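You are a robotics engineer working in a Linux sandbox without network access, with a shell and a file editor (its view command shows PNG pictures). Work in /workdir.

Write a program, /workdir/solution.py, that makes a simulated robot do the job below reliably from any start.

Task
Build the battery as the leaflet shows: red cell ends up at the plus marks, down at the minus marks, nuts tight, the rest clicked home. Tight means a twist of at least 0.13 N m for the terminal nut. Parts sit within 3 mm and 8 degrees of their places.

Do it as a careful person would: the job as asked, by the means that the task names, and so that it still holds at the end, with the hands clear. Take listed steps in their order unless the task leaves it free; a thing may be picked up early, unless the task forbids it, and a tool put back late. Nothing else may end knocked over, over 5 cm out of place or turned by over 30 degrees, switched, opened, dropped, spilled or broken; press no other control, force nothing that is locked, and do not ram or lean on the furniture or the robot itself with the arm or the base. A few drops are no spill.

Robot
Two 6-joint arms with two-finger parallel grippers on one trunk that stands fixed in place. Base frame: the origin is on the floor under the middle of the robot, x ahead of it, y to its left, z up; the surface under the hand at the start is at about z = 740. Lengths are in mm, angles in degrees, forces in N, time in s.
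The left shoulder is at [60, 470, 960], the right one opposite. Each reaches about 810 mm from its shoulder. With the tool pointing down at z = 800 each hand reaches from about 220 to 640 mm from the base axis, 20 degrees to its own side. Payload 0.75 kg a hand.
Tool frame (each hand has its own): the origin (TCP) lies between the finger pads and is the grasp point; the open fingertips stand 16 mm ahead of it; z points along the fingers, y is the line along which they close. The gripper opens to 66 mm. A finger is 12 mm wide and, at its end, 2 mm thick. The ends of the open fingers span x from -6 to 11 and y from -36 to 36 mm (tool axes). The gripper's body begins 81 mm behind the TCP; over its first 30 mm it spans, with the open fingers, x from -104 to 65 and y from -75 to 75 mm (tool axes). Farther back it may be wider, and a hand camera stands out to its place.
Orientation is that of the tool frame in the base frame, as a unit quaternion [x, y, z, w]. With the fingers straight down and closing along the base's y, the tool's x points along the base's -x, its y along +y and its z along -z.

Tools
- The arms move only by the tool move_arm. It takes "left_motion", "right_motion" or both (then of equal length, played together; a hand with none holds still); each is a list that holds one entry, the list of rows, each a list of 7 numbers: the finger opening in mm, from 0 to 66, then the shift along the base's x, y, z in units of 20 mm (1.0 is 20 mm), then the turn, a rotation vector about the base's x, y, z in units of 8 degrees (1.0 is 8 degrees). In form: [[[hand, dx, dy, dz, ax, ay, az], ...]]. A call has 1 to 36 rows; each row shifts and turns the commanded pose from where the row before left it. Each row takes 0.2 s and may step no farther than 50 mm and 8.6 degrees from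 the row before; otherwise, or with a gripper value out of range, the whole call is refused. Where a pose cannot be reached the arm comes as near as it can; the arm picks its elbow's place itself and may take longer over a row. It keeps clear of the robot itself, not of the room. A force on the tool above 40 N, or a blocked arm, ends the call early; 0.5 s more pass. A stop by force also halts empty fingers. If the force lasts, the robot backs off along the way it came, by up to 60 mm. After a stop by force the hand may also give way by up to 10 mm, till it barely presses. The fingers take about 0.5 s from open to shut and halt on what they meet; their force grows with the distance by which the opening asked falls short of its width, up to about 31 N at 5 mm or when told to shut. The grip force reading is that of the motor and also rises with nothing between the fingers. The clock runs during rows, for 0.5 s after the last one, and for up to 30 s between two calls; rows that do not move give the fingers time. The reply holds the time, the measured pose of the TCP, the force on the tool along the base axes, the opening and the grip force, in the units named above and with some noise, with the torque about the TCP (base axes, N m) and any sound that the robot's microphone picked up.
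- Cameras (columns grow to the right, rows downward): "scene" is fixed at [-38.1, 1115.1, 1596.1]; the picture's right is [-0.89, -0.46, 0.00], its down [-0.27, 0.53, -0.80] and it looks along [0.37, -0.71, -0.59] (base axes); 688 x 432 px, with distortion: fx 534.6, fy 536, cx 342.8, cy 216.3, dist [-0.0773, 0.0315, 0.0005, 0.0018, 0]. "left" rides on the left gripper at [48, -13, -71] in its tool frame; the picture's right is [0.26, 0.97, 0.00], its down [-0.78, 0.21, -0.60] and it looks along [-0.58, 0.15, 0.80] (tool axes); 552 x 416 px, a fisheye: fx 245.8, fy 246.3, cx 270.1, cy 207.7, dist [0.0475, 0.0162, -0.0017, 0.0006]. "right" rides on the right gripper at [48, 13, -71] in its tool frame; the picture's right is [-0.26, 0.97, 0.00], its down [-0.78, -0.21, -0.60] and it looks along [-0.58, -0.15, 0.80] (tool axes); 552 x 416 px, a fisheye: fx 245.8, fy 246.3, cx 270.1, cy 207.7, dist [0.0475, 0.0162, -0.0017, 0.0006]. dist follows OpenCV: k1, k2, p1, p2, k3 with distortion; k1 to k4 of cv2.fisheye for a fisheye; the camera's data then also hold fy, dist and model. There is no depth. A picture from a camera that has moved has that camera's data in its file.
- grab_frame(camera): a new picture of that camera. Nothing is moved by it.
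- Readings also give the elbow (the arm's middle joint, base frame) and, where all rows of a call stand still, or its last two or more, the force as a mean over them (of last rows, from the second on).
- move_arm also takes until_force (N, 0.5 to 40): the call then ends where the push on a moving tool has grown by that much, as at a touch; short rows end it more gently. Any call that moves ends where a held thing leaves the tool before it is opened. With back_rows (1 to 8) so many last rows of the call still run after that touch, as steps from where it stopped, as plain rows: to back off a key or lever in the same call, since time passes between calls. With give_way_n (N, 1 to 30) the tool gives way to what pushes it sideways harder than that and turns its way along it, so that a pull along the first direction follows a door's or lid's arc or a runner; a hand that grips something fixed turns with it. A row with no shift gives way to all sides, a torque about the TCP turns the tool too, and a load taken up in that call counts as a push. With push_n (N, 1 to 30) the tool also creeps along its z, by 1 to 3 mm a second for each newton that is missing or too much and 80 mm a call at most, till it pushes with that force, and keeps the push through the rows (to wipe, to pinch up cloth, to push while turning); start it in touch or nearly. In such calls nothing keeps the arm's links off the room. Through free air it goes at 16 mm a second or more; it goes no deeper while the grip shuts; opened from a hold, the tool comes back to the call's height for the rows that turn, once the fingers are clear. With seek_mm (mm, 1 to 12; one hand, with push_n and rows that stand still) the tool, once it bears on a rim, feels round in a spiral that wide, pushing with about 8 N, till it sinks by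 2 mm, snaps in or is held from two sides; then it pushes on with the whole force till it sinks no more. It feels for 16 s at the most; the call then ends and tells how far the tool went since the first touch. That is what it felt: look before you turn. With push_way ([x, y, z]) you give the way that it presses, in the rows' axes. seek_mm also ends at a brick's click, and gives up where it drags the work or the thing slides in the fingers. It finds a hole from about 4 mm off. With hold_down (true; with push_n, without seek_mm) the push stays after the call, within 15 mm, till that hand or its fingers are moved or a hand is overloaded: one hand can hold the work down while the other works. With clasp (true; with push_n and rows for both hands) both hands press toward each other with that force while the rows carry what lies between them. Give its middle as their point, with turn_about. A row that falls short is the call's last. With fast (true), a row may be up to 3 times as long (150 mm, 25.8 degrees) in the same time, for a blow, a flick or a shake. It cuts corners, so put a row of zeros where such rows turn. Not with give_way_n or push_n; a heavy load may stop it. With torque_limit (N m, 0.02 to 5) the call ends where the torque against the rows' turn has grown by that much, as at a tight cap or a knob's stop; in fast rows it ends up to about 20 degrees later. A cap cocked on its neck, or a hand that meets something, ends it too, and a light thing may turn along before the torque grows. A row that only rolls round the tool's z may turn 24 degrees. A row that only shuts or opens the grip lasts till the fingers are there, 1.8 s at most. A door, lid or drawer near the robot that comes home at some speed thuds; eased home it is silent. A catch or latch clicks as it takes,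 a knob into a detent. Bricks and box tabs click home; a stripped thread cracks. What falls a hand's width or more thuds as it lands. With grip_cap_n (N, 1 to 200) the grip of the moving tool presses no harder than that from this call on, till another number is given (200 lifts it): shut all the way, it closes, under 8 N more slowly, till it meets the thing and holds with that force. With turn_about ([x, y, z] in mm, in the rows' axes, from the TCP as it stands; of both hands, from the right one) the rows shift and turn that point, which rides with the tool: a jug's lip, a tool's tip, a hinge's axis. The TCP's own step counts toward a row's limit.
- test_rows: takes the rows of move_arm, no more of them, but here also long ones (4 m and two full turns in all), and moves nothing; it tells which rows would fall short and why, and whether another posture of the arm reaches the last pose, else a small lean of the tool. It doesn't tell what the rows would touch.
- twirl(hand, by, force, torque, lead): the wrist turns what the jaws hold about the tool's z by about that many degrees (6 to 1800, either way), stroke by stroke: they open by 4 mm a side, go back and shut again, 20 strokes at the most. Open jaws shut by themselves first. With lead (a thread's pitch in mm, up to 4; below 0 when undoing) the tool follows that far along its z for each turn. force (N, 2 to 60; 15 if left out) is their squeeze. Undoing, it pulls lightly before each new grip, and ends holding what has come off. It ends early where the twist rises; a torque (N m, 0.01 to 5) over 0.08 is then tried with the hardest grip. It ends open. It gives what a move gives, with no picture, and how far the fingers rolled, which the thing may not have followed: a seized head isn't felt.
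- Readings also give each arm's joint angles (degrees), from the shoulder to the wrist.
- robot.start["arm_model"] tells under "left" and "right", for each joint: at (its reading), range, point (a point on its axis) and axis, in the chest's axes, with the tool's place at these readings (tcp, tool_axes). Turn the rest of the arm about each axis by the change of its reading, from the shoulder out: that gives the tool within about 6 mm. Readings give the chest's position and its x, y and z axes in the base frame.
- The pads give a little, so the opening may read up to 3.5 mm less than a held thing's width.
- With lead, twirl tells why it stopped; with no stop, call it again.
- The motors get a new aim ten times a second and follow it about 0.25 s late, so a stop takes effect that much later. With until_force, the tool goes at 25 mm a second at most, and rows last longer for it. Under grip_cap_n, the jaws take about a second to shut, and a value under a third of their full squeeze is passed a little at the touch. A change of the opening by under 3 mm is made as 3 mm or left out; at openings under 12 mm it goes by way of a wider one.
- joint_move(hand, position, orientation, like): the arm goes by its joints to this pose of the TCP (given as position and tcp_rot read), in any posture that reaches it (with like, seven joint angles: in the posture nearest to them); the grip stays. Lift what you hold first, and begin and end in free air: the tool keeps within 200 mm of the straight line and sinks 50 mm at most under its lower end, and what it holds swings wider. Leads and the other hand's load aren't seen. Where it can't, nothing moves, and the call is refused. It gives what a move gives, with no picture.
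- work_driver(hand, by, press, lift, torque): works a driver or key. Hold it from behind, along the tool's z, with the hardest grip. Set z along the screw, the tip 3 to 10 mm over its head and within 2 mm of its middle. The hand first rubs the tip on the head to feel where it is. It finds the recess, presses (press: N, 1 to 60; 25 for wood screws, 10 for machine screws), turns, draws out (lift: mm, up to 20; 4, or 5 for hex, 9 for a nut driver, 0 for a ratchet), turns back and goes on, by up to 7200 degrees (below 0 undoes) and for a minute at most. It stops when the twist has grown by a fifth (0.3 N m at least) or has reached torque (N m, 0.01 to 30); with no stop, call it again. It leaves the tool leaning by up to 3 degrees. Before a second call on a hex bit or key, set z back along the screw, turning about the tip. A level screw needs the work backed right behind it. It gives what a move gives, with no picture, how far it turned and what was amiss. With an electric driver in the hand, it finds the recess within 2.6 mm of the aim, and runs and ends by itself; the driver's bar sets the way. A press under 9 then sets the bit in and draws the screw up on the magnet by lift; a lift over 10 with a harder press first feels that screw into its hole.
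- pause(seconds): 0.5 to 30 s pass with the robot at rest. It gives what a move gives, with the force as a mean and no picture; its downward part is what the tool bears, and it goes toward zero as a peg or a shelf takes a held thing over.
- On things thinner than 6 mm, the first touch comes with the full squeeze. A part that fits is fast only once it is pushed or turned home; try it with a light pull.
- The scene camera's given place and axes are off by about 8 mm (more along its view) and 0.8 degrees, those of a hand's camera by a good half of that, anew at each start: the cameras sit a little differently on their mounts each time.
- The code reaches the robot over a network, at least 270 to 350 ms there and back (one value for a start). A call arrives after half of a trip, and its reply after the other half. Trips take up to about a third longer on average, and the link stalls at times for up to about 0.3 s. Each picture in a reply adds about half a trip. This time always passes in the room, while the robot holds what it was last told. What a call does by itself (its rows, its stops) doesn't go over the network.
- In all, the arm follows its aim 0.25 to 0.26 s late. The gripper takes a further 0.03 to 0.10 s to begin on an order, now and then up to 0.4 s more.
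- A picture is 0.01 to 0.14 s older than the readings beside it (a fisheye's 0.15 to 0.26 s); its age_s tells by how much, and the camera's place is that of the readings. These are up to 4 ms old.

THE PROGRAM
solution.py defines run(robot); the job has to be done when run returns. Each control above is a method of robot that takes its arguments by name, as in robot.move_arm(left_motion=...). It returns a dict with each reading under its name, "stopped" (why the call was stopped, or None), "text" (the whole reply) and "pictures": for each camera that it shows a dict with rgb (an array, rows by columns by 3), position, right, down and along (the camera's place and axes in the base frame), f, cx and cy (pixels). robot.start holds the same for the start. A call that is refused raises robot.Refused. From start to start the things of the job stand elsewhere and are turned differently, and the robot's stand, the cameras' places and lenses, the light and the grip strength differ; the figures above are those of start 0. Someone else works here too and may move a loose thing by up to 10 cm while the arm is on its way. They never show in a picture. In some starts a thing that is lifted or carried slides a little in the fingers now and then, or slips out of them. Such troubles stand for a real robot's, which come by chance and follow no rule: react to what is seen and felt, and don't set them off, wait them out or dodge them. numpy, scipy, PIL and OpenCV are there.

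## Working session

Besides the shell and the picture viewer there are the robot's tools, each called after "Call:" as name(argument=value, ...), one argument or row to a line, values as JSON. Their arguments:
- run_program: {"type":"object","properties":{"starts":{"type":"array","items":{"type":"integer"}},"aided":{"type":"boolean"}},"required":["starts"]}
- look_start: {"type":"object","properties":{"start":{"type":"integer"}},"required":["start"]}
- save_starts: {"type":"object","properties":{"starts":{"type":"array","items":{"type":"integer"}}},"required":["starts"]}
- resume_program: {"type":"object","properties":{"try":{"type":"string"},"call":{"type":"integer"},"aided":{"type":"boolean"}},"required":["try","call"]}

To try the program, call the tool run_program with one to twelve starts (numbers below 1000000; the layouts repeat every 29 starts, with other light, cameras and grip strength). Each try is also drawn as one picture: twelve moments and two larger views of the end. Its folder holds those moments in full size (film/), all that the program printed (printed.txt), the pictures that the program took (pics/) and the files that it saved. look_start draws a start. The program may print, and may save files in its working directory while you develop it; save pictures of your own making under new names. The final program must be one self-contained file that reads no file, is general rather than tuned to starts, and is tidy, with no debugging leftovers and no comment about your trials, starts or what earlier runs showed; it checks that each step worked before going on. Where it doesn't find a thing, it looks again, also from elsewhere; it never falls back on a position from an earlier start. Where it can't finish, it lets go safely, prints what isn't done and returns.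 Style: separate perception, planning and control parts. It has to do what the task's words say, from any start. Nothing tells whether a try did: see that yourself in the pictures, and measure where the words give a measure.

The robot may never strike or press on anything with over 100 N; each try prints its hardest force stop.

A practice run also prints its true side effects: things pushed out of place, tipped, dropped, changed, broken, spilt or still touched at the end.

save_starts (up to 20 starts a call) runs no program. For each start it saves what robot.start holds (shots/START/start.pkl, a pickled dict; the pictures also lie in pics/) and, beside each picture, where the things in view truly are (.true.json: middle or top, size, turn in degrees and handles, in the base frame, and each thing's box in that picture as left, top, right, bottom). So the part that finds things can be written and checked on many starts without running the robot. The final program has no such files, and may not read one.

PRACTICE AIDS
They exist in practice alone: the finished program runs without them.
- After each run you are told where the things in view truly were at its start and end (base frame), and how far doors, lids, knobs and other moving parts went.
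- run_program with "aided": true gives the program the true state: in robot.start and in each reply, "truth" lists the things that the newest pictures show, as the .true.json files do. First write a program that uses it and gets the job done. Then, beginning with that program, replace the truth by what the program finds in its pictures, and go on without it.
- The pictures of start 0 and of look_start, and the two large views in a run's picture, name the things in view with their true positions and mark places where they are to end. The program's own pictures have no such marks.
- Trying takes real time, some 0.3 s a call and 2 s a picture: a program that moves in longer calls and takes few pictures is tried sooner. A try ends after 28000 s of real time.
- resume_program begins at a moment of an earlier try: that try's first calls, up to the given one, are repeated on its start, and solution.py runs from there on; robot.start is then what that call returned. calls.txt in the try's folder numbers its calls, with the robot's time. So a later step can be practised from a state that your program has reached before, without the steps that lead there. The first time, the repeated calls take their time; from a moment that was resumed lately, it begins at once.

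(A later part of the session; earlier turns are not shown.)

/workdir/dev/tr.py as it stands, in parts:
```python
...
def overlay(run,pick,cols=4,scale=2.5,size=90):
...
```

```bash
cd /workdir; cat src/70_skills.py
```

```text
# ======================================================================================
# CONTROL 2: going, looking, taking and putting down
# ======================================================================================

SURVEY = ((300, 470, 0), (300, 260, 0), (300, 40, 0), (520, 40, 25), (560, 250, 15), (560, 470, 10))
HOVER = 30.0
SEATED = 2.5


class Hands:
    """Both arms together with what is known of the scene."""

    def __init__(self, robot):
        self.rig, self.scene = Rig(robot), Scene()
        self.arms, self.failed = self.rig.arms, []
        self.housing_known, self.table_known, self.bumped = False, False, False

    def known_solids(self):
        return (self.scene.assembly_solids() if self.housing_known else []) + self.scene.laid_solids()

    def holder(self):
        return next((arm for arm in self.arms.values() if arm.load), None)

    def room(self, own=()):
        own = [*own, footprint(self.scene.housing, 0)] if self.housing_known else own
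        return Room(self.scene.table, self.known_solids(), own, self.failed)

    # ---- going

    def check_load(self, arm):
        if arm.load and arm.width < arm.load.width - 4:
            kind, arm.load, self.table_known = arm.load.kind, None, False
            raise Trouble(f"the {kind.name} slipped out of the {arm.side} hand")

    def move(self, arm, path, free=True):
        done = arm.follow(path, free)
        self.check_load(arm)
        if not done:
            raise Trouble(f"the {arm.side} hand was stopped")

    def rise(self, arm):
        """Goes straight up to the safe height, gently at first."""
        top = raised(arm.side, arm.tool, arm.outline)
        height = top[2, 3] - arm.tool[2, 3]
        if height > 4:
            path = arm.line_to(shifted(arm.tool, min(height, 35) * EZ), 12)
            self.move(arm, path if height < 35 else path[:-2] + straight_path(arm.side, path[-3], top, 30))
        if arm.adrift:
            arm.sync()

    def travel(self, arm, target, opening=None, alone=True):
        if alone:
            self.park(self.arms[OTHER[arm.side]])
        self.rise(arm)
        if opening is not None:
            arm.opening = opening
        self.move(arm, plan_route(arm.side, arm.joints, target, arm.outline))

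    def park(self, arm):
        if not arm.parked:
            self.travel(arm, pose([330, 400 * SIGN[arm.side], 975], DOWN), alone=False)
            arm.parked = True

    # ---- looking

    def look(self, arm):
        """A picture that is also kept for the map of the table."""
        view = arm.look()
        self.scene.table.glances.append(Glance(view, self.known_solids() + arm.load_solids()))
        return view

    def look_at(self, arm, target, before=(), distance=185.0):
        stance = plan_view(arm.side, arm.mount, arm.joints, target, arm.outline, self.known_solids(), before, distance)
        if stance.cost == math.inf:
            raise Trouble("a place is beyond the camera's reach")
        self.travel(arm, stance.tool, None if arm.load else OPEN)
        return self.look(arm)

    def nearest_arm(self, point):
        return min(self.arms.values(), key=lambda arm: norm(point - SHOULDER[arm.side]) + 25 * arm.parked)

    def survey(self, arm, twist=0):
        """Looks all over this arm's side of the table."""
        for x, y, lean in SURVEY:
            at = np.array([x, y * SIGN[arm.side], 985.0])
            roll = wrap(twist + (150 * SIGN[arm.side] if x > 400 else 0), 330)
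            rot = turn(EZ * heading(at - SHOULDER[arm.side])) @ turn(-EY * lean) @ DOWN @ turn(EZ * roll)
            self.travel(arm, pose(at, rot), None if arm.load else OPEN)
            self.look(arm)

    def learn_from(self, arm, fit):
        """Takes in a sighting of the housing; returns the housing's pose as this arm sees it now."""
        calibration, seen = self.scene.calibration, inverse(arm.tool) @ fit.pose
        off = offset_of(fit.pose, calibration.housing)
        if norm(off[:2]) > 2.5 + 2.5 * math.sqrt(calibration.doubt(arm.side)[0]):
            calibration.loosen(30)
        calibration.update(arm.side, arm.motors, seen, fit.covariance)
        trace("housing", arm.side, "%.2f" % fit.support, fit.found, off, "H", calibration.state[12:], "off", calibration.offsets(arm.side))
        for each in self.arms.values():
            each.offsets = calibration.offsets(each.side)
        for view in (glance.view for glance in self.scene.table.glances):
            view.eye = forward(view.side, view.motors + calibration.offsets(view.side)) @ self.arms[view.side].mount
        return arm.tool @ seen

    def see_housing(self, arm, view, others=()):
        """The housing's pose in a view, searched for ever more widely; None if it does not show."""
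        for reach, swing in ((0, 0), (30, 8), (110, 32)):
            fit = self.scene.fit_housing(view, reach, swing, arm.load_solids() + list(others))
            if fit.good(0.5, 50):
                return self.learn_from(arm, fit)
            trace("no housing", reach, fit.support, fit.found)
        return None

    def calibrate(self, arm, count):
        """Looks at the housing from several sides; tells how often it showed."""
        eyes, seen = [], 0
        for _ in range(count):
            try:
                view = self.look_at(arm, carry(self.scene.housing, DECK * EZ), eyes, 200)
            except Trouble:
                break
            eyes.append(view.eye)
            seen += self.see_housing(arm, view) is not None
        return seen

    def locate(self, kind, spot):
        """A part near a spot, fitted in two close views; None if there is none."""
        arm = self.nearest_arm(spot)
        view = self.look_at(arm, np.array([*spot[:2], TABLE + kind.middle[2]]))
        blobs = [at for mark in kind.marks for _, at, _ in self.scene.table.glances[-1].spots(mark)]
        near = [at for at in blobs if norm((at - spot)[:2]) < 20 + 0.6 * kind.radius]
        near.sort(key=lambda at: norm(at - spot))
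        fit = best_fit(find_part(view, kind, at) for at in near[:2] or [spot])
        trace_fit("look", kind, fit, view)
        if not fit.good(0.45):
            return None
        view = self.look_at(arm, carry(fit.pose, kind.middle), [view.eye])
        fit = max(refit(view, kind, fit), find_part(view, kind, carry(fit.pose, kind.middle), 6), key=Fit.good)
        trace_fit("again", kind, fit, view)
        fit.pose = shifted(fit.pose, max(TABLE - kind.bottom(levelled(kind, fit)), 0) * EZ)
        return fit if fit.good() else None

    def locate_askew(self, seat):
        """A part that is on or near its seat, fitted in two close views; None if there is none."""
        frame = self.scene.housing @ seat.pose
        spot, eyes, fit = carry(frame, seat.kind.middle), [], None
        for _ in range(3):
            view = self.look_at(self.nearest_arm(spot), spot, eyes)
            view.blinds += self.known_solids()
            eyes.append(view.eye)
            if fit and fit.good(0.5):
                fit = refit(view, seat.kind, fit)
                trace_fit("again", seat.kind, fit, view, None, offset_of(fit.pose, frame))
                if fit.good():
                    return fit
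            fit = find_askew(view, seat, self.scene.housing)
            trace_fit("askew", seat.kind, fit, view, None, offset_of(fit.pose, frame))
        return None

    def feel_load(self, arm, view, others=()):
        """Measures how the part lies in the hand."""
        fit = fit_in_hand(view, arm.tool, arm.load, others)
        trace_fit("held", arm.load.kind, fit, view, arm, offset_of(fit.pose, arm.load.pose))
        if fit.good(0.6):
            arm.load = arm.load._replace(pose=fit.pose)
        return fit.good(0.6)

    def check_hold(self, arm):
        """Has a first look at a part that has just been taken."""
        view = self.look(arm)
        if arm.load.kind is NUT:
            arm.load = nut_way_up(view, arm.tool, arm.load)
        self.feel_load(arm, view)

    # ---- taking and putting down

    def close_on(self, arm, kind, frame, hold):
        """Shuts the fingers on a part, which they then centre and square between them."""
        width = arm.grip(0)
        trace("grip", width, hold.width, offset_of(arm.tool, frame @ hold.tool))
        if not hold.width - 4 < width < 1.05 * hold.width + 2.5:
            arm.grip(hold.width + 12)
            raise Trouble(f"the fingers missed the {kind.name}")
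        off = offset_of(frame @ hold.tool, arm.tool) * [1, 0, 1, 0, 1, 0]
        arm.load = Load(kind, nudge(off) @ inverse(hold.tool), width)

    def descend(self, arm, target, within=3.5):
        """Goes down to a pose among things; tells whether nothing held the hand up."""
        for beyond in (0, 2):
            self.move(arm, arm.line_to(shifted(target, -beyond * EZ), 10), False)
            if arm.tool[2, 3] < target[2, 3] + 2:
                break
        return arm.tool[2, 3] < target[2, 3] + within

    def come_over(self, arm, kind, fit, tool, opening):
        """Brings the fingers close over a pose planned for a part; returns the part's pose and that one anew."""
        before = levelled(kind, fit)
        self.travel(arm, shifted(tool, HOVER * EZ), opening)
        view = self.look(arm)
        view.blinds += self.known_solids()
        fit = refit(view, kind, fit)
        trace_fit("hover", kind, fit, view)
        if not fit.good(0.5) or norm(carry(fit.pose, kind.middle) - carry(before, kind.middle)) > 9:
            self.table_known = False
            raise Trouble(f"the {kind.name} is no longer where it was")
        frame = levelled(kind, fit)
        target = frame @ inverse(before) @ tool
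        floor = np.clip(kind.bottom(frame), TABLE - 3, TABLE + 5)
        target[2, 3] += max(floor + 0.5 - carry(target, hand_points(round(opening)))[:, 2].min(), 0)
        arm.settle(shifted(target, 18 * EZ), 1.2)
        return frame, target

    def take(self, kind, fit, stance):
        """Takes a part from the table and lifts it."""
        arm, planned = self.arms[stance.side], levelled(kind, fit)
        twin = min(kind.twins, key=lambda twin: norm(gap(planned @ twin @ stance.hold.tool, stance.tool)[1]))
        self.failed.append(stance.tool)
        frame, target = self.come_over(arm, kind, fit, stance.tool, stance.opening)
        if not self.descend(arm, target):
            raise Trouble(f"something is in the way at the {kind.name}")
        self.close_on(arm, kind, frame, stance.hold._replace(tool=twin @ stance.hold.tool))
        self.failed.pop()
        self.forget(kind, frame)
        self.rise(arm)
        self.check_hold(arm)

    def forget(self, kind, frame, blobs=True):
        """A part leaves this place."""
        if blobs:
            self.scene.table.forget(kind, carry(frame, kind.middle), 4)
        self.scene.laid = [(other, at) for other, at in self.scene.laid if norm(gap(at, frame)[0]) > 15]

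    def push(self, kind, fit, push):
        """Slides a part with the shut fingertips."""
        arm = self.arms[push.side]
        self.failed.append(push.tools[0])
        frame, start = self.come_over(arm, kind, fit, push.tools[0], 0)
        down = self.descend(arm, start, 1.5)
        trace("hooked", gap(start, arm.tool)[0], arm.force)
        if not down and kind is not SPACER:
            raise Trouble(f"something is in the way at the {kind.name}")
        path = [arm.joints] * 2
        for tool in push.tools[1:]:
            path += straight_path(arm.side, path[-1], start @ inverse(push.tools[0]) @ tool)
        arm.follow(path, False, 2, (0 if down else -4) * EZ)
        trace("pushed", gap(start, arm.tool)[0], arm.force)
        self.rise(arm)
        self.forget(kind, frame)

    def let_go(self, arm, opening):
        arm.grip(opening)
        arm.load = None

    def put_down(self, arm, tool):
        """Sets the load on the table, at this pose of the tool."""
        self.travel(arm, shifted(tool, 20 * EZ))
        kind, frame = arm.load.kind, tool @ arm.load.pose
        if self.feel_load(arm, arm.look()) and norm(gap(tool @ arm.load.pose, frame)[1]) < 20:
            tool = frame @ inverse(arm.load.pose)
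        tool = shifted(tool, (TABLE - carry(tool, arm.outline)[:, 2].min()) * EZ)
        if self.descend(arm, shifted(tool, -EZ), 1.5):
            self.descend(arm, shifted(tool, -4 * EZ))
        trace("down", gap(tool, arm.tool)[0], arm.force)
        if arm.tool[2, 3] > tool[2, 3] + 9 and not self.bumped:
            self.bumped, self.table_known = True, False
            raise Trouble(f"something lies under the {kind.name}")
        frame, self.bumped = arm.tool @ arm.load.pose, False
        arm.bear(0, rows=1)
        self.let_go(arm, arm.load.width + 11)
        if kind is HOUSING:
            self.scene.calibration.put_housing(frame, 5)
            self.housing_known = True
        else:
            self.scene.laid.append((kind, frame))
        self.rise(arm)

    def put_down_anywhere(self, arm):
        """Lowers the load from the parking place until it touches something, and lets go."""
        self.park(arm)
        height = carry(arm.tool, arm.outline)[:, 2].min() - TABLE
        arm.follow(arm.line_to(shifted(arm.tool, -height * EZ), 10), False, until_force=20)
        self.let_go(arm, OPEN)
        self.rise(arm)

    def pass_over(self, giver, passing):
        """The other hand takes the load over in the air."""
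        taker, kind, hold = self.arms[OTHER[giver.side]], giver.load.kind, passing.hold
        self.travel(giver, passing.frame @ inverse(giver.load.pose))
        self.feel_load(giver, giver.look())
        frame = giver.tool @ giver.load.pose
        self.travel(taker, frame @ hold.tool @ pose(-70 * EZ), hold.width + 14, alone=False)
        try:
            self.take_over(taker, giver, kind, frame, hold)
            self.let_go(giver, giver.load.width + 14)
        finally:
            empty = giver if taker.load else taker
            self.move(empty, empty.line_to(empty.tool @ pose(-70 * EZ), 20))
            self.park(empty)
        self.check_load(taker)
        self.check_hold(taker)

    def take_over(self, taker, giver, kind, frame, hold):
        for back in (40, 22):
            taker.settle(frame @ hold.tool @ pose(-back * EZ), 1.0, way=taker.tool[:3, 2])
            self.check_load(giver)
            view = taker.look()
            view.blinds += placed(finger_solids(giver.width) + HAND_BODY, giver.tool)
            fit = fit_offered(view, kind, frame, taker.tool)
            trace_fit("offered", kind, fit, view, None, offset_of(fit.pose, frame))
            frame = fit.pose if fit.good(0.6) else frame
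        taker.settle(frame @ hold.tool @ pose(-18 * EZ), 1.0, way=taker.tool[:3, 2])
        self.move(taker, taker.line_to(frame @ hold.tool, 10), False)
        self.close_on(taker, kind, frame, hold)

    # ---- parts in the housing

    def inspect(self, arm, seat):
        """How high above its seat a part stands, by up to three views; None if it is not there."""
        frame, eyes, heights = self.scene.housing @ seat.pose, [], []
        for _ in range(3):
            near = norm(gap(arm.tool, frame)[0]) < 170 and not eyes
            view = self.look(arm) if near else self.look_at(arm, carry(frame, seat.kind.middle), eyes, 165)
            eyes.append(view.eye)
            housing = self.see_housing(arm, view, placed(seat.kind.solids, frame))
            if housing is None and seat.kind is COVER:
                housing = self.scene.housing
            if housing is not None:
                fit = self.scene.fit_in_seat(view, seat, housing)
                trace_fit("seated", seat.kind, fit, view, None, offset_of(fit.pose, housing @ seat.pose))
                if fit.good(0.4, 8):
                    heights.append(gap(housing @ seat.pose, fit.pose)[0][2])
                    if abs(heights[-1]) < SEATED - 0.7:
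                        break
        return min(heights, key=abs, default=None)

    def press(self, seat, height, forces):
        """Presses on the top of a part in its seat, ever harder until it clicks; returns the arm that did."""
        corners = carry(seat.pose, seat.kind.corners)
        top = np.array([*seat.pose[:2, 3] + [0, 5.2 * (seat.kind is DISC)], corners[:, 2].max() + height])
        stance = plan_touch(carry(self.scene.housing, top + 4 * EZ), self.room())
        if stance.cost == math.inf:
            raise Trouble(f"the {seat.name} is out of reach")
        arm = self.arms[stance.side]
        self.travel(arm, shifted(stance.tool, HOVER * EZ), OPEN)
        housing = self.see_housing(arm, arm.look(), placed(seat.kind.solids, self.scene.housing @ seat.pose))
        target = tips_at(carry(self.scene.housing if housing is None else housing, top), stance.tool[:3, :3])
        arm.grip(0)
        arm.settle(shifted(target, 5 * EZ), 0.7)
        self.descend(arm, shifted(target, (-2 - 6 * (seat.kind is SPACER)) * EZ))
        for force in forces:
            if not (self.rig.clicked or arm.adrift):
                arm.bear(force, rows=3)
                trace("press", force, carry(arm.tool, TIP) - carry(target, TIP), arm.force)
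        arm.bear(0, rows=2)
        self.rise(arm)
        arm.grip(OPEN)
        return arm
```

```bash
cd /workdir; cat src/80_job.py; cat dev/lib.py dev/t_light.py
```

```text
# ======================================================================================
# CONTROL 5: the job, step by step
# ======================================================================================

MOST_TRIES = 10
LATCHES = [seat for seat in SEATS if seat.clicks]


class Job:
    def __init__(self, robot):
        self.hands = Hands(robot)
        self.scene, self.arms = self.hands.scene, self.hands.arms
        self.surveys, self.used_spots = 0, []
        self.set_in, self.tight = False, False

    def build(self):
        self.insist(self.get_ready)
        self.insist(self.place_housing)
        checkpoint("placed")
        for seat in SEATS:
            self.build_in(seat)
            checkpoint(seat.name)
        for seat in reversed(LATCHES):
            self.insist(self.secure, seat)

    def build_in(self, seat):
        self.set_in, self.tight, self.hands.rig.clicked, self.used_spots = False, False, False, []
        self.insist(self.complete, seat)
        self.scene.fitted.append(seat)

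    def insist(self, step, *arguments):
        """Tries a step until it works, each time with the hands up and a true picture of the table."""
        for _ in range(MOST_TRIES):
            try:
                for arm in self.arms.values():
                    self.hands.check_load(arm)
                    self.hands.rise(arm)
                    if not arm.parked:
                        arm.sync()
                    if arm.load:
                        self.hands.check_hold(arm)
                if self.surveys and not self.hands.table_known:
                    self.survey()
                return step(*arguments)
            except (Trouble, ValueError) as trouble:
                print(f"Once more: {trouble}.")
                trace_trouble(trouble)
        raise Trouble("a step failed again and again")

    def stand_back(self):
        """Puts down what the hands hold and takes them clear."""
        for arm in sorted(self.arms.values(), key=lambda arm: arm.parked):
            for put_away in (self.set_aside, self.set_aside, self.hands.put_down_anywhere):
                with contextlib.suppress(Trouble, ValueError):
                    self.hands.rise(arm)
                    if arm.load:
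                        put_away(arm)
                    self.hands.park(arm)

    # ---- finding things

    def get_ready(self):
        for arm in (self.arms["right"], self.arms["left"]):
            self.hands.park(arm)
            if not any(arm.find_camera() for _ in range(3)):
                print(f"The {arm.side} fingers do not show clearly; the camera's given place is used.")
        self.survey()
        self.calibrate(3)
        checkpoint("ready")

    def survey(self):
        """Maps the table anew, each time from other angles, and makes sure of the housing."""
        hands, twist = self.hands, (0, 70, -70)[self.surveys % 3]
        self.surveys += 1
        self.scene.table, self.scene.laid = Table(), []
        for arm in self.arms.values():
            hands.survey(arm, twist)
        if not hands.housing_known or not hands.calibrate(hands.nearest_arm(self.scene.housing[:3, 3]), 2):
            self.find_housing()
        hands.table_known = True

    def calibrate(self, count):
        for arm in sorted(self.arms.values(), key=lambda arm: arm.parked):
            self.hands.calibrate(arm, count)

    def find_housing(self):
        hands = self.hands
        for _, spot in self.scene.table.candidates(HOUSING)[:4]:
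            arm = hands.nearest_arm(spot)
            view = hands.look_at(arm, spot, distance=220)
            fit = find_part(view, HOUSING, spot, 45)
            trace_fit("look", HOUSING, fit, view)
            if fit.good(0.5, 60):
                self.scene.calibration.put_housing(fit.pose)
                hands.learn_from(arm, fit)
                hands.housing_known = True
                return
        raise Trouble("the housing was not found")

    def spots_of(self, kind):
        """The places where parts of a kind seem to lie loose, with their votes."""
        housing = footprint(self.scene.housing, 5)
        return [(votes, at) for votes, at in self.scene.table.candidates(kind) if housing.distance(at[None])[0] > 0]

    def loose_parts(self):
        """The likeliest places of the parts that are still to be fitted."""
        parts = []
        for kind in LOOSE_KINDS:
            wanted = sum(seat.kind is kind for seat in SEATS if seat not in self.scene.fitted)
            parts += [(kind, at) for votes, at in self.spots_of(kind)[:wanted + 1] if votes > 1.5]
        return parts

    # ---- step 1: the housing goes where both arms can work on it

    def place_housing(self):
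        hands, scene = self.hands, self.scene
        for arm in self.arms.values():
            if arm.load:
                self.set_aside(arm)
                self.calibrate(1)
        for _ in range(6):
            loose = self.loose_parts()
            sides = {kind: "left" if at[1] > 0 else "right" for kind, at in reversed(loose) if kind is not CELL}
            room = Room(scene.table, scene.laid_solids(), [footprint(scene.housing, 0)], hands.failed)
            plan = FloorPlan(room, [(at, kind.radius + 22) for kind, at in loose if kind is not BOARD])
            sites = building_sites(plan, loose, sides)
            trace("here", reach_cost(scene.housing, sides), "sites", len(sites), [(round(c), f[:2, 3], round(heading(f[:3, 0])), [k.name for k, _ in w]) for c, f, w in sites[:2]])
            if not sites or reach_cost(scene.housing, sides) < sites[0].cost + MOVE_COST:
                return
            self.move_housing(sites, room)

    def move_housing(self, sites, room):
        """Takes the housing to one of the sites, or first clears that site."""
        hands, scene = self.hands, self.scene
        stance = plan_pick(HOUSING, scene.housing, room, lambda side, hold: best_site(side, hold, sites, room).cost)
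        if stance.cost == math.inf:
            hands.table_known = False
            raise Trouble("the housing cannot be taken where it is")
        site = best_site(stance.side, stance.hold, sites, room)
        trace("stance", stance.cost, stance.side, stance.hold.width, stance.tool[:3, 2], "to", site.cost, site.frame[:2, 3], heading(site.frame[:3, 0]))
        for kind, at in site.in_way:
            self.clear_away(kind, at, site.frame)
        if not site.in_way:
            arm, hands.housing_known = self.arms[stance.side], False
            hands.take(HOUSING, Fit(scene.housing, VIEW_SPREAD), stance)
            site = best_site(arm.side, arm.hold, [site for site in sites if not site.in_way], room)
            if site.cost == math.inf:
                raise Trouble("the housing has swung in the fingers")
            hands.put_down(arm, site.frame @ inverse(arm.load.pose))
            self.calibrate(2)

    def clear_away(self, kind, spot, site):
        arm = self.pick(kind, spot, lambda side, hold: put_down_cost(kind, hold))
        if arm:
            self.set_aside(arm, avoid=[footprint(site, 30)])

    # ---- getting a part into the right hand

    def pick(self, kind, spot, onward):
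        """Takes the part that lies at a spot; returns the arm that has it, or None."""
        hands = self.hands
        for _ in range(4):
            fit = hands.locate(kind, spot)
            if fit is None:
                self.scene.table.forget(kind, spot, 0)
                return None
            frame = levelled(kind, fit)
            hands.forget(kind, frame, blobs=False)
            room = hands.room(placed(kind.solids, frame))
            stance = plan_pick(kind, frame, room, onward)
            trace("pick", stance.cost, stance.side, stance.opening, stance.tool[:3, 2] if stance.side else "")
            if stance.cost == math.inf:
                push = plan_push(kind, frame, room)
                trace("push", push.cost, push.side, *((carry(push.tools[0], TIP), push.tools[0][:3, 2], carry(push.tools[-1], TIP), push.frames[-1][:3, 3], heading(push.frames[-1][:3, 0])) if push.side else ()))
                if push.cost < math.inf:
                    hands.push(kind, fit, push)
                    spot = carry(push.frames[-1], kind.middle)
                    continue
                stance = plan_pick(kind, frame, room, onward, last_resort=True)
            if stance.cost == math.inf:
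                return None
            hands.take(kind, fit, stance)
            return self.arms[stance.side]
        return None

    def set_aside(self, arm, next_holds=(), avoid=()):
        """Puts the load on a free spot."""
        hands, kind = self.hands, arm.load.kind
        room = hands.room()
        plan = FloorPlan(room, avoid=[footprint(self.scene.housing, 25)] * hands.housing_known + list(avoid))
        stance = plan_put_down(arm.side, kind, arm.hold, room, plan, self.used_spots, next_holds)
        trace("aside", stance.cost, stance.tool)
        if stance.cost == math.inf:
            hands.table_known = False
            raise Trouble(f"there is no room to put the {kind.name} down")
        self.used_spots.append(carry(stance.tool @ arm.load.pose, kind.middle))
        hands.put_down(arm, stance.tool)

    def fetch(self, seat, ways):
        """Takes a part for a seat from the table or, if it has fallen there, from the housing."""
        kind = seat.kind
        spots = [carry(frame, kind.middle) for other, frame in reversed(self.scene.laid) if other is kind]
        spots += [at for _, at in self.spots_of(kind)[:6]]
        arm = next(filter(None, (self.pick(kind, spot, ways.cost) for spot in spots)), None) or self.take_back(seat)
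        if arm is None:
            self.hands.table_known = False
            raise Trouble(f"no {kind.name} was found within reach")
        return arm

    def bring(self, seat):
        """Gets a part into a hand that can fit it; returns that hand's stance at the seat."""
        for _ in range(5):
            ways = Ways(seat, self.scene.housing, self.hands.room(), len(self.used_spots))
            arm = self.hands.holder() or self.fetch(seat, ways)
            direct = ways.direct(arm.side, arm.hold)
            if direct.cost < PASS_COST:
                return direct
            passing = ways.passing(arm.side, arm.hold)
            aside = ways.aside(arm.hold)
            trace("ways", direct.cost, passing.cost, aside)
            if direct.cost < min(passing.cost, aside):
                return direct
            if passing.cost < aside:
                self.hands.pass_over(arm, passing)
            else:
                self.set_aside(arm, ways.next_holds(arm.side))
        raise Trouble(f"the {seat.name} cannot be brought to its seat")

    # ---- the other steps: a part goes into its seat

    def complete(self, seat):
        """Fits a part, or goes on where the last try ended, and checks that it sits right."""
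        hands = self.hands
        if hands.holder() or not self.set_in:
            arm = self.fit(seat)
        else:
            arm = hands.nearest_arm(carry(self.scene.housing, seat.pose[:3, 3]))
        height = hands.inspect(arm, seat)
        if self.tight or hands.rig.clicked:
            return
        if height is None or not self.drive_home(seat, height):
            self.set_in = height is not None
            if not self.take_back(seat) and not self.set_in:
                hands.table_known = False
            raise Trouble(f"the {seat.name} did not go home")

    def fit(self, seat):
        """Brings a part, sets it in and, while it is still in the hand, fastens it."""
        fitting = Fitting(self.hands, seat, self.bring(seat))
        fitting.approach()
        fitting.insert()
        self.set_in = True
        if seat.kind is NUT:
            self.screw(seat, fitting.arm, fitting.housing)
        else:
            try:
                if seat.clicks:
                    fitting.push()
            finally:
                fitting.let_go()
        self.hands.rise(fitting.arm)
        return fitting.arm

    def screw(self, seat, arm, housing):
        Screwing(self.hands, seat, arm, housing).run()
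        self.tight = True

    def screw_again(self, seat):
        hands = self.hands
        stance = cheapest(ends[0] for ends in Ways(seat, self.scene.housing, hands.room()).ends.values())
        if stance.cost == math.inf:
            raise Trouble("the nut is out of reach")
        arm = self.arms[stance.side]
        hands.travel(arm, shifted(stance.tool, HOVER * EZ), NUT_OPENING)
        housing = hands.see_housing(arm, arm.look())
        self.screw(seat, arm, self.scene.housing if housing is None else housing)
        hands.rise(arm)

    def drive_home(self, seat, height):
        """Screws or presses a part down that stands so high above its seat; tells whether it is home then."""
        if seat.kind is NUT:
            self.screw_again(seat)
            return self.tight
        if seat.clicks:
            self.hands.press(seat, height, PRESSES)
            return self.hands.rig.clicked
        if height > SEATED:
            height = self.hands.inspect(self.hands.press(seat, height, PUSHES[:1]), seat)
        return height is not None and height <= SEATED

    def take_back(self, seat):
        """Takes a part that is not home off the housing again; returns the arm that has it, or None."""
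        hands, kind = self.hands, seat.kind
        fit = hands.locate_askew(seat)
        if fit is None:
            return None
        if kind is NUT and norm(gap(self.scene.housing @ seat.pose, fit.pose)[0][:2]) < 5:
            self.set_in = True
            return None
        frame, ways = levelled(kind, fit), Ways(seat, self.scene.housing, hands.room())
        stance = plan_pick(kind, frame, hands.room(placed(kind.solids, frame)), ways.cost, last_resort=True)
        trace("take back", stance.cost, stance.side)
        if stance.cost == math.inf:
            return None
        hands.take(kind, fit, stance)
        return self.arms[stance.side]

    def secure(self, seat):
        """Presses a part home once more if some part has been heard to pop out since it was fitted."""
        if self.hands.rig.latched < len(LATCHES):
            self.hands.rig.clicked = False
            self.hands.press(seat, 1, PRESSES)

    def not_done(self):
        left = [seat.name for seat in SEATS if seat not in self.scene.fitted]
        return left or ["a part has popped out again"] * (self.hands.rig.latched < len(LATCHES))


def run(robot):
    job = Job(robot)
    try:
        job.build()
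    except Exception as trouble:  # whatever it is, the hands still have to let go safely
        print(f"Giving up: {trouble}.")
    job.stand_back()
    left = job.not_done()
    print("Not done: " + ", ".join(left) + "." if left else "The battery is built.")
"""all of src/ in one namespace, for development"""
import glob as _g, pickle, json, time, sys
for _f in sorted(_g.glob('/workdir/src/*.py')):
    exec(compile(open(_f).read(),_f,'exec'))
np.set_printoptions(precision=2,suppress=True,linewidth=170)
def read_pose(o,h): return pose(o[h+'_position'],Rotation.from_quat(o[h+'_tcp_rot']).as_matrix())
def pic_pose(p):
    u,_,v=np.linalg.svd(np.column_stack([p['right'],p['down'],p['along']])); return pose(p['position'],u@v)
def draw(view,sets,scale=2,crop=None,gamma=.8):
    im=(255*np.clip(view.rgb/255,0,1)**gamma).astype(np.uint8)
    im=cv2.resize(im,None,fx=scale,fy=scale,interpolation=cv2.INTER_CUBIC)
    for uv,col in sets:
        for u in uv:
            if np.isfinite(u).all() and abs(u).max()<5000: cv2.circle(im,tuple(int(round(x)) for x in ((u+.5)*scale-.5)*8),9,col,-1,cv2.LINE_AA,3)
    if crop is not None:
        x0,y0,x1,y1=[int(c*scale) for c in crop]; im=im[max(y0,0):y1,max(x0,0):x1]
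    return im
def sheet(ims,cols=2,out='/workdir/tmp/a.png'):
    h=max(i.shape[0] for i in ims); w=max(i.shape[1] for i in ims)
    W=np.zeros((h*((len(ims)+cols-1)//cols),w*min(cols,len(ims)),3),np.uint8)
    for k,i in enumerate(ims): W[k//cols*h:k//cols*h+i.shape[0],k%cols*w:k%cols*w+i.shape[1]]=i
    cv2.imwrite(out,W[...,::-1])
PAL=[(220,0,0),(0,150,0),(0,0,230),(200,140,0),(170,0,200),(0,160,170),(90,90,90)]
def plot(series,w=320,h=300,title='',bold=None):
    """series: list of (x,y)"""
    im=np.full((h,w,3),255,np.uint8)
    X=np.concatenate([s[0] for s in series]); Y=np.concatenate([s[1] for s in series])
    x0,x1,y0,y1=np.nanmin(X),np.nanmax(X)+1e-6,np.nanmin(Y),np.nanmax(Y)+1e-6
    f=lambda x,y:(int(35+(x-x0)/(x1-x0)*(w-45)),int(h-20-(y-y0)/(y1-y0)*(h-40)))
    def ticks(a,b):
        st=min([s for s in (.1,.2,.5,1,2,5,10,20,50,100,200,500) if (b-a)/s<8] or [1000]); return np.arange(np.ceil(a/st)*st,b,st)
    for t in ticks(x0,x1): cv2.line(im,f(t,y0),f(t,y1),(220,220,220)); cv2.putText(im,'%g'%round(t,2),(f(t,y0)[0]-8,h-5),0,.38,(0,0,0))
    for t in ticks(y0,y1): cv2.line(im,f(x0,t),f(x1,t),(220,220,220)); cv2.putText(im,'%g'%round(t,2),(2,f(x0,t)[1]+4),0,.38,(0,0,0))
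    for k,(x,y) in enumerate(series):
        P=[f(a,b) for a,b in zip(x,y) if np.isfinite(a+b)]
        cv2.polylines(im,[np.array(P)],False,PAL[k%7],2 if k==bold else 1,cv2.LINE_AA)
        for p in P: cv2.circle(im,p,2 if k==bold else 1,PAL[k%7],-1)
    cv2.putText(im,title,(40,12),0,.45,(0,0,0)); return im
def shots(run,pick=None):
    S=pickle.load(open(sorted(_g.glob(f'/workdir/runs/{run}*/shots.pkl'))[0],'rb'))
    if pick is not None: S=[S[i] for i in pick]
    for s in S:
        if s['pic']['rgb'].ndim<3: s['pic']['rgb']=cv2.imdecode(s['pic']['rgb'],1)
        s['view']=View(s['pic'],s['tool']@s['mount'],s['mat'] if s['mat'] is not None else MAT_COLOUR,placed(finger_solids(s['width']),s['tool']),s['side'],s['motors'])
    return S
def label(im,t):
    im=im.copy(); cv2.putText(im,str(t),(4,14),0,.5,(255,0,255),1,cv2.LINE_AA); return im
def gallery(run,pick,cols=3,scale=1.1,crop=None):
    S=shots(run); I=[i for i,s in enumerate(S) if (i in pick if not isinstance(pick,str) else any(p in s['tag'] for p in pick.split('|')))]
    sheet([label(draw(S[i]['view'],[],scale,crop,1),'%d %s'%(i,S[i]['tag'])) for i in I],cols)
from lib import *
import glob,re
R={}
for f in glob.glob('/workdir/runs/*/pics/000_left.png')+glob.glob('/workdir/shots/*/pics/000_left.png'):
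    n=int(re.search(r'(?:start|shots/)(\d+)/',f).group(1))
    if n in R: continue
    R[n]=[mat_colour(cv2.imread(g)[...,::-1]) for g in (f,f.replace('left','right'))]
A=[(n,s,m) for n,ms in R.items() for s,m in zip('LR',ms) if m is not None]
print(len(R),'starts; none:',[(n,[m is None for m in ms]) for n,ms in R.items() if any(m is None for m in ms)])
G=np.array([a[2] for a in A]); print('percentiles',np.percentile(G,[0,2,10,50,90,98,100],axis=0))
for k,name in ((0,'R'),(1,'G')):
    o=np.argsort(G[:,k]); print(name,'low',[(A[i][0],A[i][1],A[i][2].astype(int).tolist()) for i in o[:6]]); print(name,'high',[(A[i][0],A[i][1],A[i][2].astype(int).tolist()) for i in o[::-1][:10]])
```

```bash
cd /workdir; cat dev/tr.py; cat src/60_arm_control.py | sed -n 1,110p
```

```text
"""development logging around the real program"""
from lib import *
import lib, copyreg, os, traceback
def extra(o):
    return [l for l in o['text'].split('\n') if not l.startswith(('left_','right_','chest','t:','left joints','right joints'))]
class Spy:
    def __init__(s,robot,n=0):
        s.r=robot; s.start=robot.start; s.Refused=robot.Refused; s.n=n; s.truth=robot.start.get('truth'); s.t=0; s.clicks=0
    def watch(s,truth):
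        last=s.__dict__.setdefault('last',{}); job=G.get('job')
        if not job: return
        tips=[a.tool[:3,3] for a in job.arms.values()]
        for t in truth:
            c=np.array(t['centre']); old=last.setdefault(t['name'],[])
            if s.n>1 and old and min(norm(c-o) for o in old)>6 and min(norm(c-p) for p in tips)>90 and norm((c-job.scene.housing[:3,3])[:2])>(0 if 'hous' in t['name'] else 90) and s.__dict__.get('seen_'+t['name'],0)>=(8 if t['name']=='battery cell' else 2 if ('nut' in t['name'] or 'disc' in t['name']) else 1):
                print('** #%d moved'%s.n,t['name'],c,t['yaw'],t['tilt'])
            if not old or min(norm(c-o) for o in old)>6: old.append(c); s.__dict__['seen_'+t['name']]=len(old)
    def __getattr__(s,name):
        if name.startswith('__'): raise AttributeError(name)
        f=getattr(s.r,name)
        def g(**k):
            o=f(**k); s.n+=1
            if o.get('truth'): s.truth=o['truth']; s.watch(o['truth'])
            if name=='grab_frame': s.last_pic=o['pictures']
            else:
                s.t=o.get('t',s.t); s.clicks+=('snap' in o['text'] or 'click' in o['text'])-('heard: pop' in o['text'])
                if extra(o) or o['stopped']: print('   #%d'%s.n,name,o.get('t'),[e[:110] for e in extra(o)] or o['stopped'])
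            return o
        return g
G=dict(spy=None,shots=[])
NAMES=dict(housing='battery housing',cell='battery cell',spacer='cell spacer',disc='copper contact disc',nut='terminal nut',cover='battery cover',board='balance board',fuse='blade fuse',cap='socket cap')
def fmt(a):
    if isinstance(a,np.ndarray): return '['+' '.join('%.1f'%x for x in a.ravel())+']'
    if isinstance(a,(float,np.floating)): return '%.1f'%a
    return str(a)
def trace(*a): print('  #%d'%G['spy'].n,*map(fmt,a))
def true_of(kind,frame):
    T=[t for t in G['spy'].truth or [] if NAMES[kind.name] in t['name']]
    if not T: return ''
    m=carry(frame,kind.middle); t=min(T,key=lambda t:norm(m-t['centre']))
    return 'err '+fmt(m-t['centre'])+' tilt %.0f/%s'%(angle_between(frame[:3,2],EZ),t['tilt'])+('' if kind.is_round else ' yaw %.1f'%wrap(heading(frame[:3,0])-t['yaw'],180))
def trace_fit(tag,kind,fit,view,arm=None,more=''):
    F=fit.pose if arm is None else arm.tool@fit.pose
    trace(tag,kind.name,'s%d'%(len(G['shots'])-1),'sup %.2f'%fit.support,fit.found,carry(F,kind.middle),true_of(kind,F),more)
    G['shots'][-1].setdefault('fits',[]).append((tag,kind.name,F,fit.support))
lib.trace=trace; lib.trace_fit=trace_fit
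_look=Arm.look
def look(arm,*a,**k):
    v=_look(arm,*a,**k); r=G['spy']; p=dict(r.last_pic[arm.side]); p['rgb']=cv2.imencode('.jpg',p['rgb'],[1,97,cv2.IMWRITE_JPEG_SAMPLING_FACTOR,cv2.IMWRITE_JPEG_SAMPLING_FACTOR_444])[1]
    G['shots'].append(dict(tag='',side=arm.side,pic=p,tool=arm.tool,mount=arm.mount,mat=arm.mat,width=arm.width,motors=arm.motors,truth=r.truth,n=r.n,
        load=arm.load and (arm.load.kind.name,arm.load.pose),fitted=[SEATS.index(s) for s in G['job'].scene.fitted],H=G['job'].scene.housing)); return v
Arm.look=look
KINDS={k.name:k for k in (HOUSING,)+LOOSE_KINDS}
def _kind(n): return KINDS[n]
def _seat(i): return SEATS[i]
def _none(): return None
copyreg.pickle(Kind,lambda k:(_kind,(k.name,))); copyreg.pickle(Seat,lambda s:(_seat,(SEATS.index(s),))); copyreg.pickle(Spy,lambda s:(_none,()))
def checkpoint(tag=''):
    job=G['job']; rig=job.hands.rig; reply=rig.reply; rig.reply={'text':''}
    import gzip
    with gzip.open('state_%d.pkl.gz'%G['spy'].n,'wb',1) as f: pickle.dump(job,f)
    rig.reply=reply; print('== checkpoint',G['spy'].n,tag,'t=%.0f'%G['spy'].t,'real %.0f'%(time.time()-G['t0']))
lib.checkpoint=checkpoint
def trace_trouble(t):
    tb=traceback.extract_tb(t.__traceback__); print('!! #%d'%G['spy'].n,type(t).__name__,t,'|',' '.join('%s:%d'%(f.name,f.lineno) for f in tb[1:]))
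lib.trace_trouble=trace_trouble
def whole(robot,run=None,n=0):
    job=begin(robot,run,n)
    try:
        try:
            if run is None: job.build()
            else:
                if not job.scene.fitted: job.insist(job.place_housing); checkpoint('placed')
                for seat in SEATS[len(job.scene.fitted):]:
                    job.build_in(seat); checkpoint(seat.name)
                for seat in reversed(LATCHES): job.insist(job.secure,seat)
        except Trouble as t: print('!! giving up',t)
        job.stand_back(); print('RESULT',len(job.scene.fitted),'clicks',G['spy'].clicks,job.not_done(),'cpu %.0f'%time.process_time())
    except Exception: traceback.print_exc(file=sys.stdout); print('RESULT crash')
    finally: finish()
def load_state(run,n):
    import gzip
    job=pickle.load(gzip.open(_g.glob(f'/workdir/runs/{run}*/state_{n}.pkl.gz')[0]))
    job.__dict__.setdefault('used_spots',[]); job.hands.__dict__.setdefault('bumped',False); job.hands.rig.__dict__.setdefault('latched',sum(s.clicks for s in job.scene.fitted)); return job
import glob as _g
def begin(robot,run=None,n=0):
    sys.stdout=open('log.txt','w',buffering=1); G['spy']=spy=Spy(robot,n); G['t0']=time.time()
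    if run is None: job=Job(spy)
    else:
        job=load_state(run,n); job.hands.rig.robot=spy
    G['job']=job; return job
def finish():
    pickle.dump(G.get('moves'),open('moves.pkl','wb')); pickle.dump(G['shots'],open('shots.pkl','wb')); print('calls',G['spy'].n,'t',G['spy'].t,'real %.0f'%(time.time()-G['t0']))
def state(*names):
    G['spy'].grab_frame(camera='scene')
    for t in G['spy'].truth:
        if any(n in t['name'] for n in names): print('   truth',t['name'],t['centre'],t['yaw'],t['tilt'],t['foot_top_z'])
def overlay(run,pick,cols=4,scale=2.5,size=90):
    S=shots(run,pick); ims=[]
    for i,s in zip(pick,S):
        v=s['view']; sets=[]; c=v.size/2; sc=Scene(); sc.fitted=[SEATS[k] for k in s['fitted']]
        for tag,name,F,sup in s.get('fits',[]):
            k=KINDS[name]; shape=sc.assembly_shape if name=='housing' else k.shape
            others=placed(KINDS[s['load'][0]].solids,s['tool']@s['load'][1]) if s['load'] and name=='housing' else ()
            e=visible_edges(v,shape,F,others); sets.append((v.project(carry(F,e.points)),(255,0,255) if name!='housing' else (0,0,255)))
            if name!='housing' or len(sets)==1: c=v.project(carry(F,k.middle))
        c=np.clip(c,size,np.maximum(v.size-size,size))
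        ims.append(label(draw(v,sets,scale,(c[0]-size,c[1]-size,c[0]+size,c[1]+size)),'%d %s'%(i,[(f[0],f[1],round(f[3],2)) for f in s.get('fits',[])])))
    sheet(ims,cols)
_follow=Arm.follow
def follow(arm,path,free=True,*a,**k):
    q0=arm.joints; m0=arm.motors; c0=joints_for(arm.side,arm.aim,m0); d=_follow(arm,path,free,*a,**k)
    G.setdefault('moves',[]).append(dict(side=arm.side,free=free,done=d,n=G['spy'].n,before=m0,c0=c0,path=np.array(path[-6:])-arm.offsets,cmd=joints_for(arm.side,arm.aim,arm.motors),after=arm.motors,bias=arm.bias,strain=arm.strain,load=arm.load and arm.load.kind.name,F=arm.force))
    if G.get('verbose'):
        T=forward(arm.side,path[-1]); s,w=gap(T,arm.tool)
        trace('     mv',arm.side[0],'free' if free else 'cont',len(path),'by',gap(forward(arm.side,q0),T)[0],'res',s,w,'dq',(arm.joints-path[-1])*10,'F',arm.force,'span %.0f'%norm(wrist_of(arm.side,T)))
    return d
Arm.follow=follow
def askew(robot,run,n,call):
    """go on from a later call than the checkpoint, with the part set in"""
    job=begin(robot,run,n); G['spy'].n=call
    try:
        for a in job.arms.values():
            a.read(robot.start); a.lose_aim(); a.parked=False; a.load=None; a.opening=min(a.width+1,66)
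        job.set_in,job.tight,job.hands.rig.clicked=True,False,False
        seat=SEATS[len(job.scene.fitted)]
        job.insist(job.complete,seat); job.scene.fitted.append(seat); checkpoint(seat.name)
        job.stand_back(); print('RESULT',len(job.scene.fitted),'clicks',G['spy'].clicks)
    except Exception: traceback.print_exc(file=sys.stdout); print('RESULT crash')
    finally: finish()
def sabotage():
    """each kind of seat is taken back once"""
    done=set(); dh=Job.drive_home; pu=Fitting.push
    def drive_home(job,seat,h):
        if seat.name not in done and seat.kind is not NUT: done.add(seat.name); return False
        return dh(job,seat,h)
    def push(f):
        if f.seat.name in done: pu(f)
    Job.drive_home=drive_home; Fitting.push=push
# ======================================================================================
# CONTROL 1: the arms
# ======================================================================================

ROW_SHIFT, ROW_TURN, MOST_ROWS = 20.0, 8.0, 36
JOINT_STIFFNESS = np.array([0.75, 4.6, 4.0, 1.4, 0.65, 0.18])  # N m a degree

Load = collections.namedtuple("Load", "kind pose width")


def give_of(side, q):
    """How far each joint's command lies from its reading at rest (sag), and the friction around that."""
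    load = max(0.0, (norm(arm_frames(side, q)[1][3, :2] - SHOULDER[side][:2]) - 110) / 285)
    return np.array([0, -load, -0.38, 0, -0.1, 0]), np.array([0.24, 0.2 + 0.34 * load, 0.36, 0.12, 0.1, 0.16])


def strain_for(side, q, force, point):
    """How far each joint's command must lie beyond the joint for a point of the tool to exert a force."""
    tool, points, axes = arm_frames(side, q)
    return np.cross(axes, carry(tool, point) - points) @ force / 1000 / JOINT_STIFFNESS


class Trouble(Exception):
    """A step did not work."""


class Arm:
    """One arm. Poses given to it and taken from it are true ones: the motors' offsets are allowed for.

    Each joint rests short of its command by its sag and, against the way it last went, by its friction.
    The commanded pose (aim) is adrift after a call that was stopped or that moved the hand by itself.
    """

    def __init__(self, rig, side):
        self.rig, self.side = rig, side
        self.mount, self.mat = nominal_mount(side), None
        self.offsets, self.bias, self.strain = np.zeros(6), np.zeros(6), np.zeros(6)
        self.opening, self.load, self.parked, self.adrift = OPEN, None, False, True
        self.read(rig.reply)
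        self.aim = self.reading

    def read(self, reply):
        def value(name):
            return np.array(reply[f"{self.side}_{name}"], float)

        self.reading = pose(value("position"), Rotation.from_quat(value("tcp_rot")).as_matrix())
        flip = -SIGN[self.side]
        self.told = value("joint angles")
        told = self.told[[0, 1, 3, 4, 5, 6]] * [flip, 1, 1, flip, 1, flip]
        solved = joints_for(self.side, self.reading, told)
        self.motors = told if np.abs(solved - told).max() > 1.5 else solved
        self.width = float(value("grip_width"))
        self.force = value("mean force" if f"{self.side}_mean force" in reply else "force")
        self.moment = value("moment")

    @property
    def joints(self):
        return self.motors + self.offsets

    @property
    def tool(self):
        return forward(self.side, self.joints)

    @property
    def outline(self):
        """Points of the hand and its load, in the tool's frame."""
        points = hand_points(round(self.width))
        return np.vstack([points, carry(self.load.pose, self.load.kind.corners)]) if self.load else points

    @property
    def hold(self):
        return Hold(inverse(self.load.pose), self.load.width + 1, 0)

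    def load_solids(self):
        return placed(self.load.kind.solids, self.tool @ self.load.pose) if self.load else []

    def lead(self):
        """By how much each joint's command lies beyond its reading, less the sag and the strain."""
        commanded = joints_for(self.side, self.aim, self.motors)
        return commanded - self.motors - give_of(self.side, self.joints)[0] - self.bias - self.strain

    def commands(self, path, exact, strain):
        """Commanded poses that make the joints follow a path in spite of sag and friction.

        The motors ignore a very short last step, so an exact path ends with a swing of the
        command that stays within the shoulder's friction.
        """
        last, aims = self.joints, []
        way = np.clip(self.lead() / give_of(self.side, last)[1], -1, 1)
        for q, extra in zip(path, np.linspace(self.strain, strain, len(path) + 1)[1:]):
            moving = np.abs(q - last) > 0.05
            way, last = np.where(moving, np.sign(q - last), way), np.where(moving, q, last)
            sag, friction = give_of(self.side, q)
            aims.append(q - self.offsets + sag + self.bias + way * friction + extra)
        if exact:
            aims.insert(-1, aims[-1] - np.eye(6)[1] * math.copysign(2 * friction[1], way[1]))
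            aims.insert(-2, aims[-1])
        return [forward(self.side, q) for q in aims]

    def rows(self, poses, still):
        """Rows through these poses. The robot rounds each shift to 0.1 mm, so they are rounded beforehand."""
        rows, last = [], self.aim
        for frame in poses:
            shift, spin = gap(last, frame)
            count = max(1, math.ceil(norm(shift) / 49), math.ceil(norm(spin) / 8.5))
            steps = np.diff(np.round(np.linspace(last[:3, 3], frame[:3, 3], count + 1), 1), axis=0)
            rows += [[self.opening, *(step / ROW_SHIFT), *(spin / count / ROW_TURN)] for step in steps]
            last = frame
        return np.array(rows + [[self.opening] + [0] * 6] * still, float)
```

```bash
cd /workdir/dev; grep -n "disc" ../runs/059_start150/log.txt | head -30 | cut -c1-170; cat > t_fix0.py <<'E'
from tr import *
overlay('059_start150',[140,141,168,169],4,2.5,70)
E
python t_fix0.py
```

```text
365:  #522 look disc s140 sup 1.00 58 [568.8 43.9 749.1] err [3.8 -1.1 3.1] tilt 1/0 
366:  #525 again disc s141 sup 0.38 22 [571.9 43.8 747.2] err [6.9 -1.2 1.2] tilt 1/0 
367:  #528 look disc s142 sup 0.29 17 [352.3 -275.3 746.5] err [-94.7 22.7 0.5] tilt 1/0 
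368:  #530 look disc s143 sup 1.00 58 [449.5 -298.6 750.1] err [2.5 -0.6 4.1] tilt 1/0 
369:  #532 again disc s144 sup 1.00 58 [451.7 -298.0 747.1] err [4.7 0.0 1.1] tilt 0/0 
371:  #534 hover disc s145 sup 1.00 55 [451.5 -300.1 748.6] err [4.5 -2.1 2.6] tilt 0/0 
373:** #538 moved copper contact disc [ 448. -300.  856.] -177.0 1
374:  #539 held disc s146 sup 0.95 36 [451.5 -301.4 858.8] err [3.5 -1.4 2.8] tilt 1/1 [-0.1 -0.6 -0.5 -0.5 -0.0 0.0]
375:  #542 held disc s147 sup 0.95 36 [280.8 33.6 867.3] err [4.8 -1.4 2.3] tilt 0/1 [-0.0 -0.1 -0.1 0.0 -0.0 0.0]
377:  #544 held disc s148 sup 0.97 36 [280.9 32.6 848.9] err [4.9 -1.4 1.9] tilt 1/1 [0.0 0.0 -0.0 0.4 0.0 -0.0]
387:  #552 seated disc s149 sup 0.94 51 [279.9 31.7 820.5] err [3.9 -2.3 1.5] tilt 1/0 [0.1 -0.6 1.4 0.0 -0.7 -0.0]
388:== checkpoint 552 disc t=1049 real 960
389:  #555 look disc s150 sup 0.16 9 [336.5 -281.9 742.6] err [60.5 -315.9 -76.4] tilt 17/0 
390:  #557 askew disc s151 sup 0.61 17 [281.2 24.8 820.0] err [5.2 -9.2 1.0] tilt 69/0 [-52.2 -1.2 4.0 60.4 39.7 56.7]
391:  #559 again disc s152 sup 0.09 1 [281.3 29.2 816.0] err [5.3 -4.8 -3.0] tilt 70/0 [-56.1 0.8 0.1 59.6 42.7 58.5]
392:  #559 askew disc s152 sup 0.46 12 [276.9 19.5 828.2] err [0.9 -14.5 9.2] tilt 114/0 [-49.9 -8.3 16.5 84.9 81.5 37.1]
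393:  #561 askew disc s153 sup 0.53 16 [284.9 14.5 828.0] err [8.9 -19.5 9.0] tilt 128/0 [-40.6 -3.2 17.4 113.7 65.9 32.7]
394:Once more: no disc was found within reach.
395:!! #561 Trouble no disc was found within reach | complete:235 fit:249 bring:214 fetch:207
398:  #595 look disc s168 sup 0.64 37 [568.8 43.8 749.8] err [3.8 -1.2 3.8] tilt 1/0 
399:  #598 again disc s169 sup 0.38 22 [571.0 44.4 745.7] err [6.0 -0.6 -0.3] tilt 1/0 
400:  #601 look disc s170 sup 0.33 19 [338.1 -288.0 742.9] err [62.1 -322.0 -76.1] tilt 24/0 
401:  #603 askew disc s171 sup 0.63 19 [281.1 26.6 817.8] err [5.1 -7.4 -1.2] tilt 70/0 [-54.2 -0.8 1.9 53.7 48.6 51.1]
402:  #605 again disc s172 sup 0.23 3 [279.6 31.3 813.9] err [3.6 -2.7 -5.1] tilt 70/0 [-59.1 -0.1 -2.0 52.0 51.4 53.1]
403:  #605 askew disc s172 sup 0.45 13 [274.8 16.1 835.2] err [-1.2 -17.9 16.2] tilt 104/0 [-48.5 -11.6 22.6 77.4 75.0 41.6]
404:  #607 askew disc s173 sup 0.58 15 [287.9 18.7 823.8] err [11.9 -15.3 4.8] tilt 139/0 [-42.5 0.7 14.0 93.6 104.8 19.5]
405:Once more: no disc was found within reach.
406:!! #607 Trouble no disc was found within reach | complete:235 fit:249 bring:214 fetch:207
409:  #640 look disc s188 sup 0.27 15 [351.2 -278.0 740.4] err [75.2 -312.0 -78.6] tilt 29/0 
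410:  #643 look disc s189 sup 0.72 42 [568.8 43.1 748.7] err [3.8 -1.9 2.7] tilt 0/0 
```

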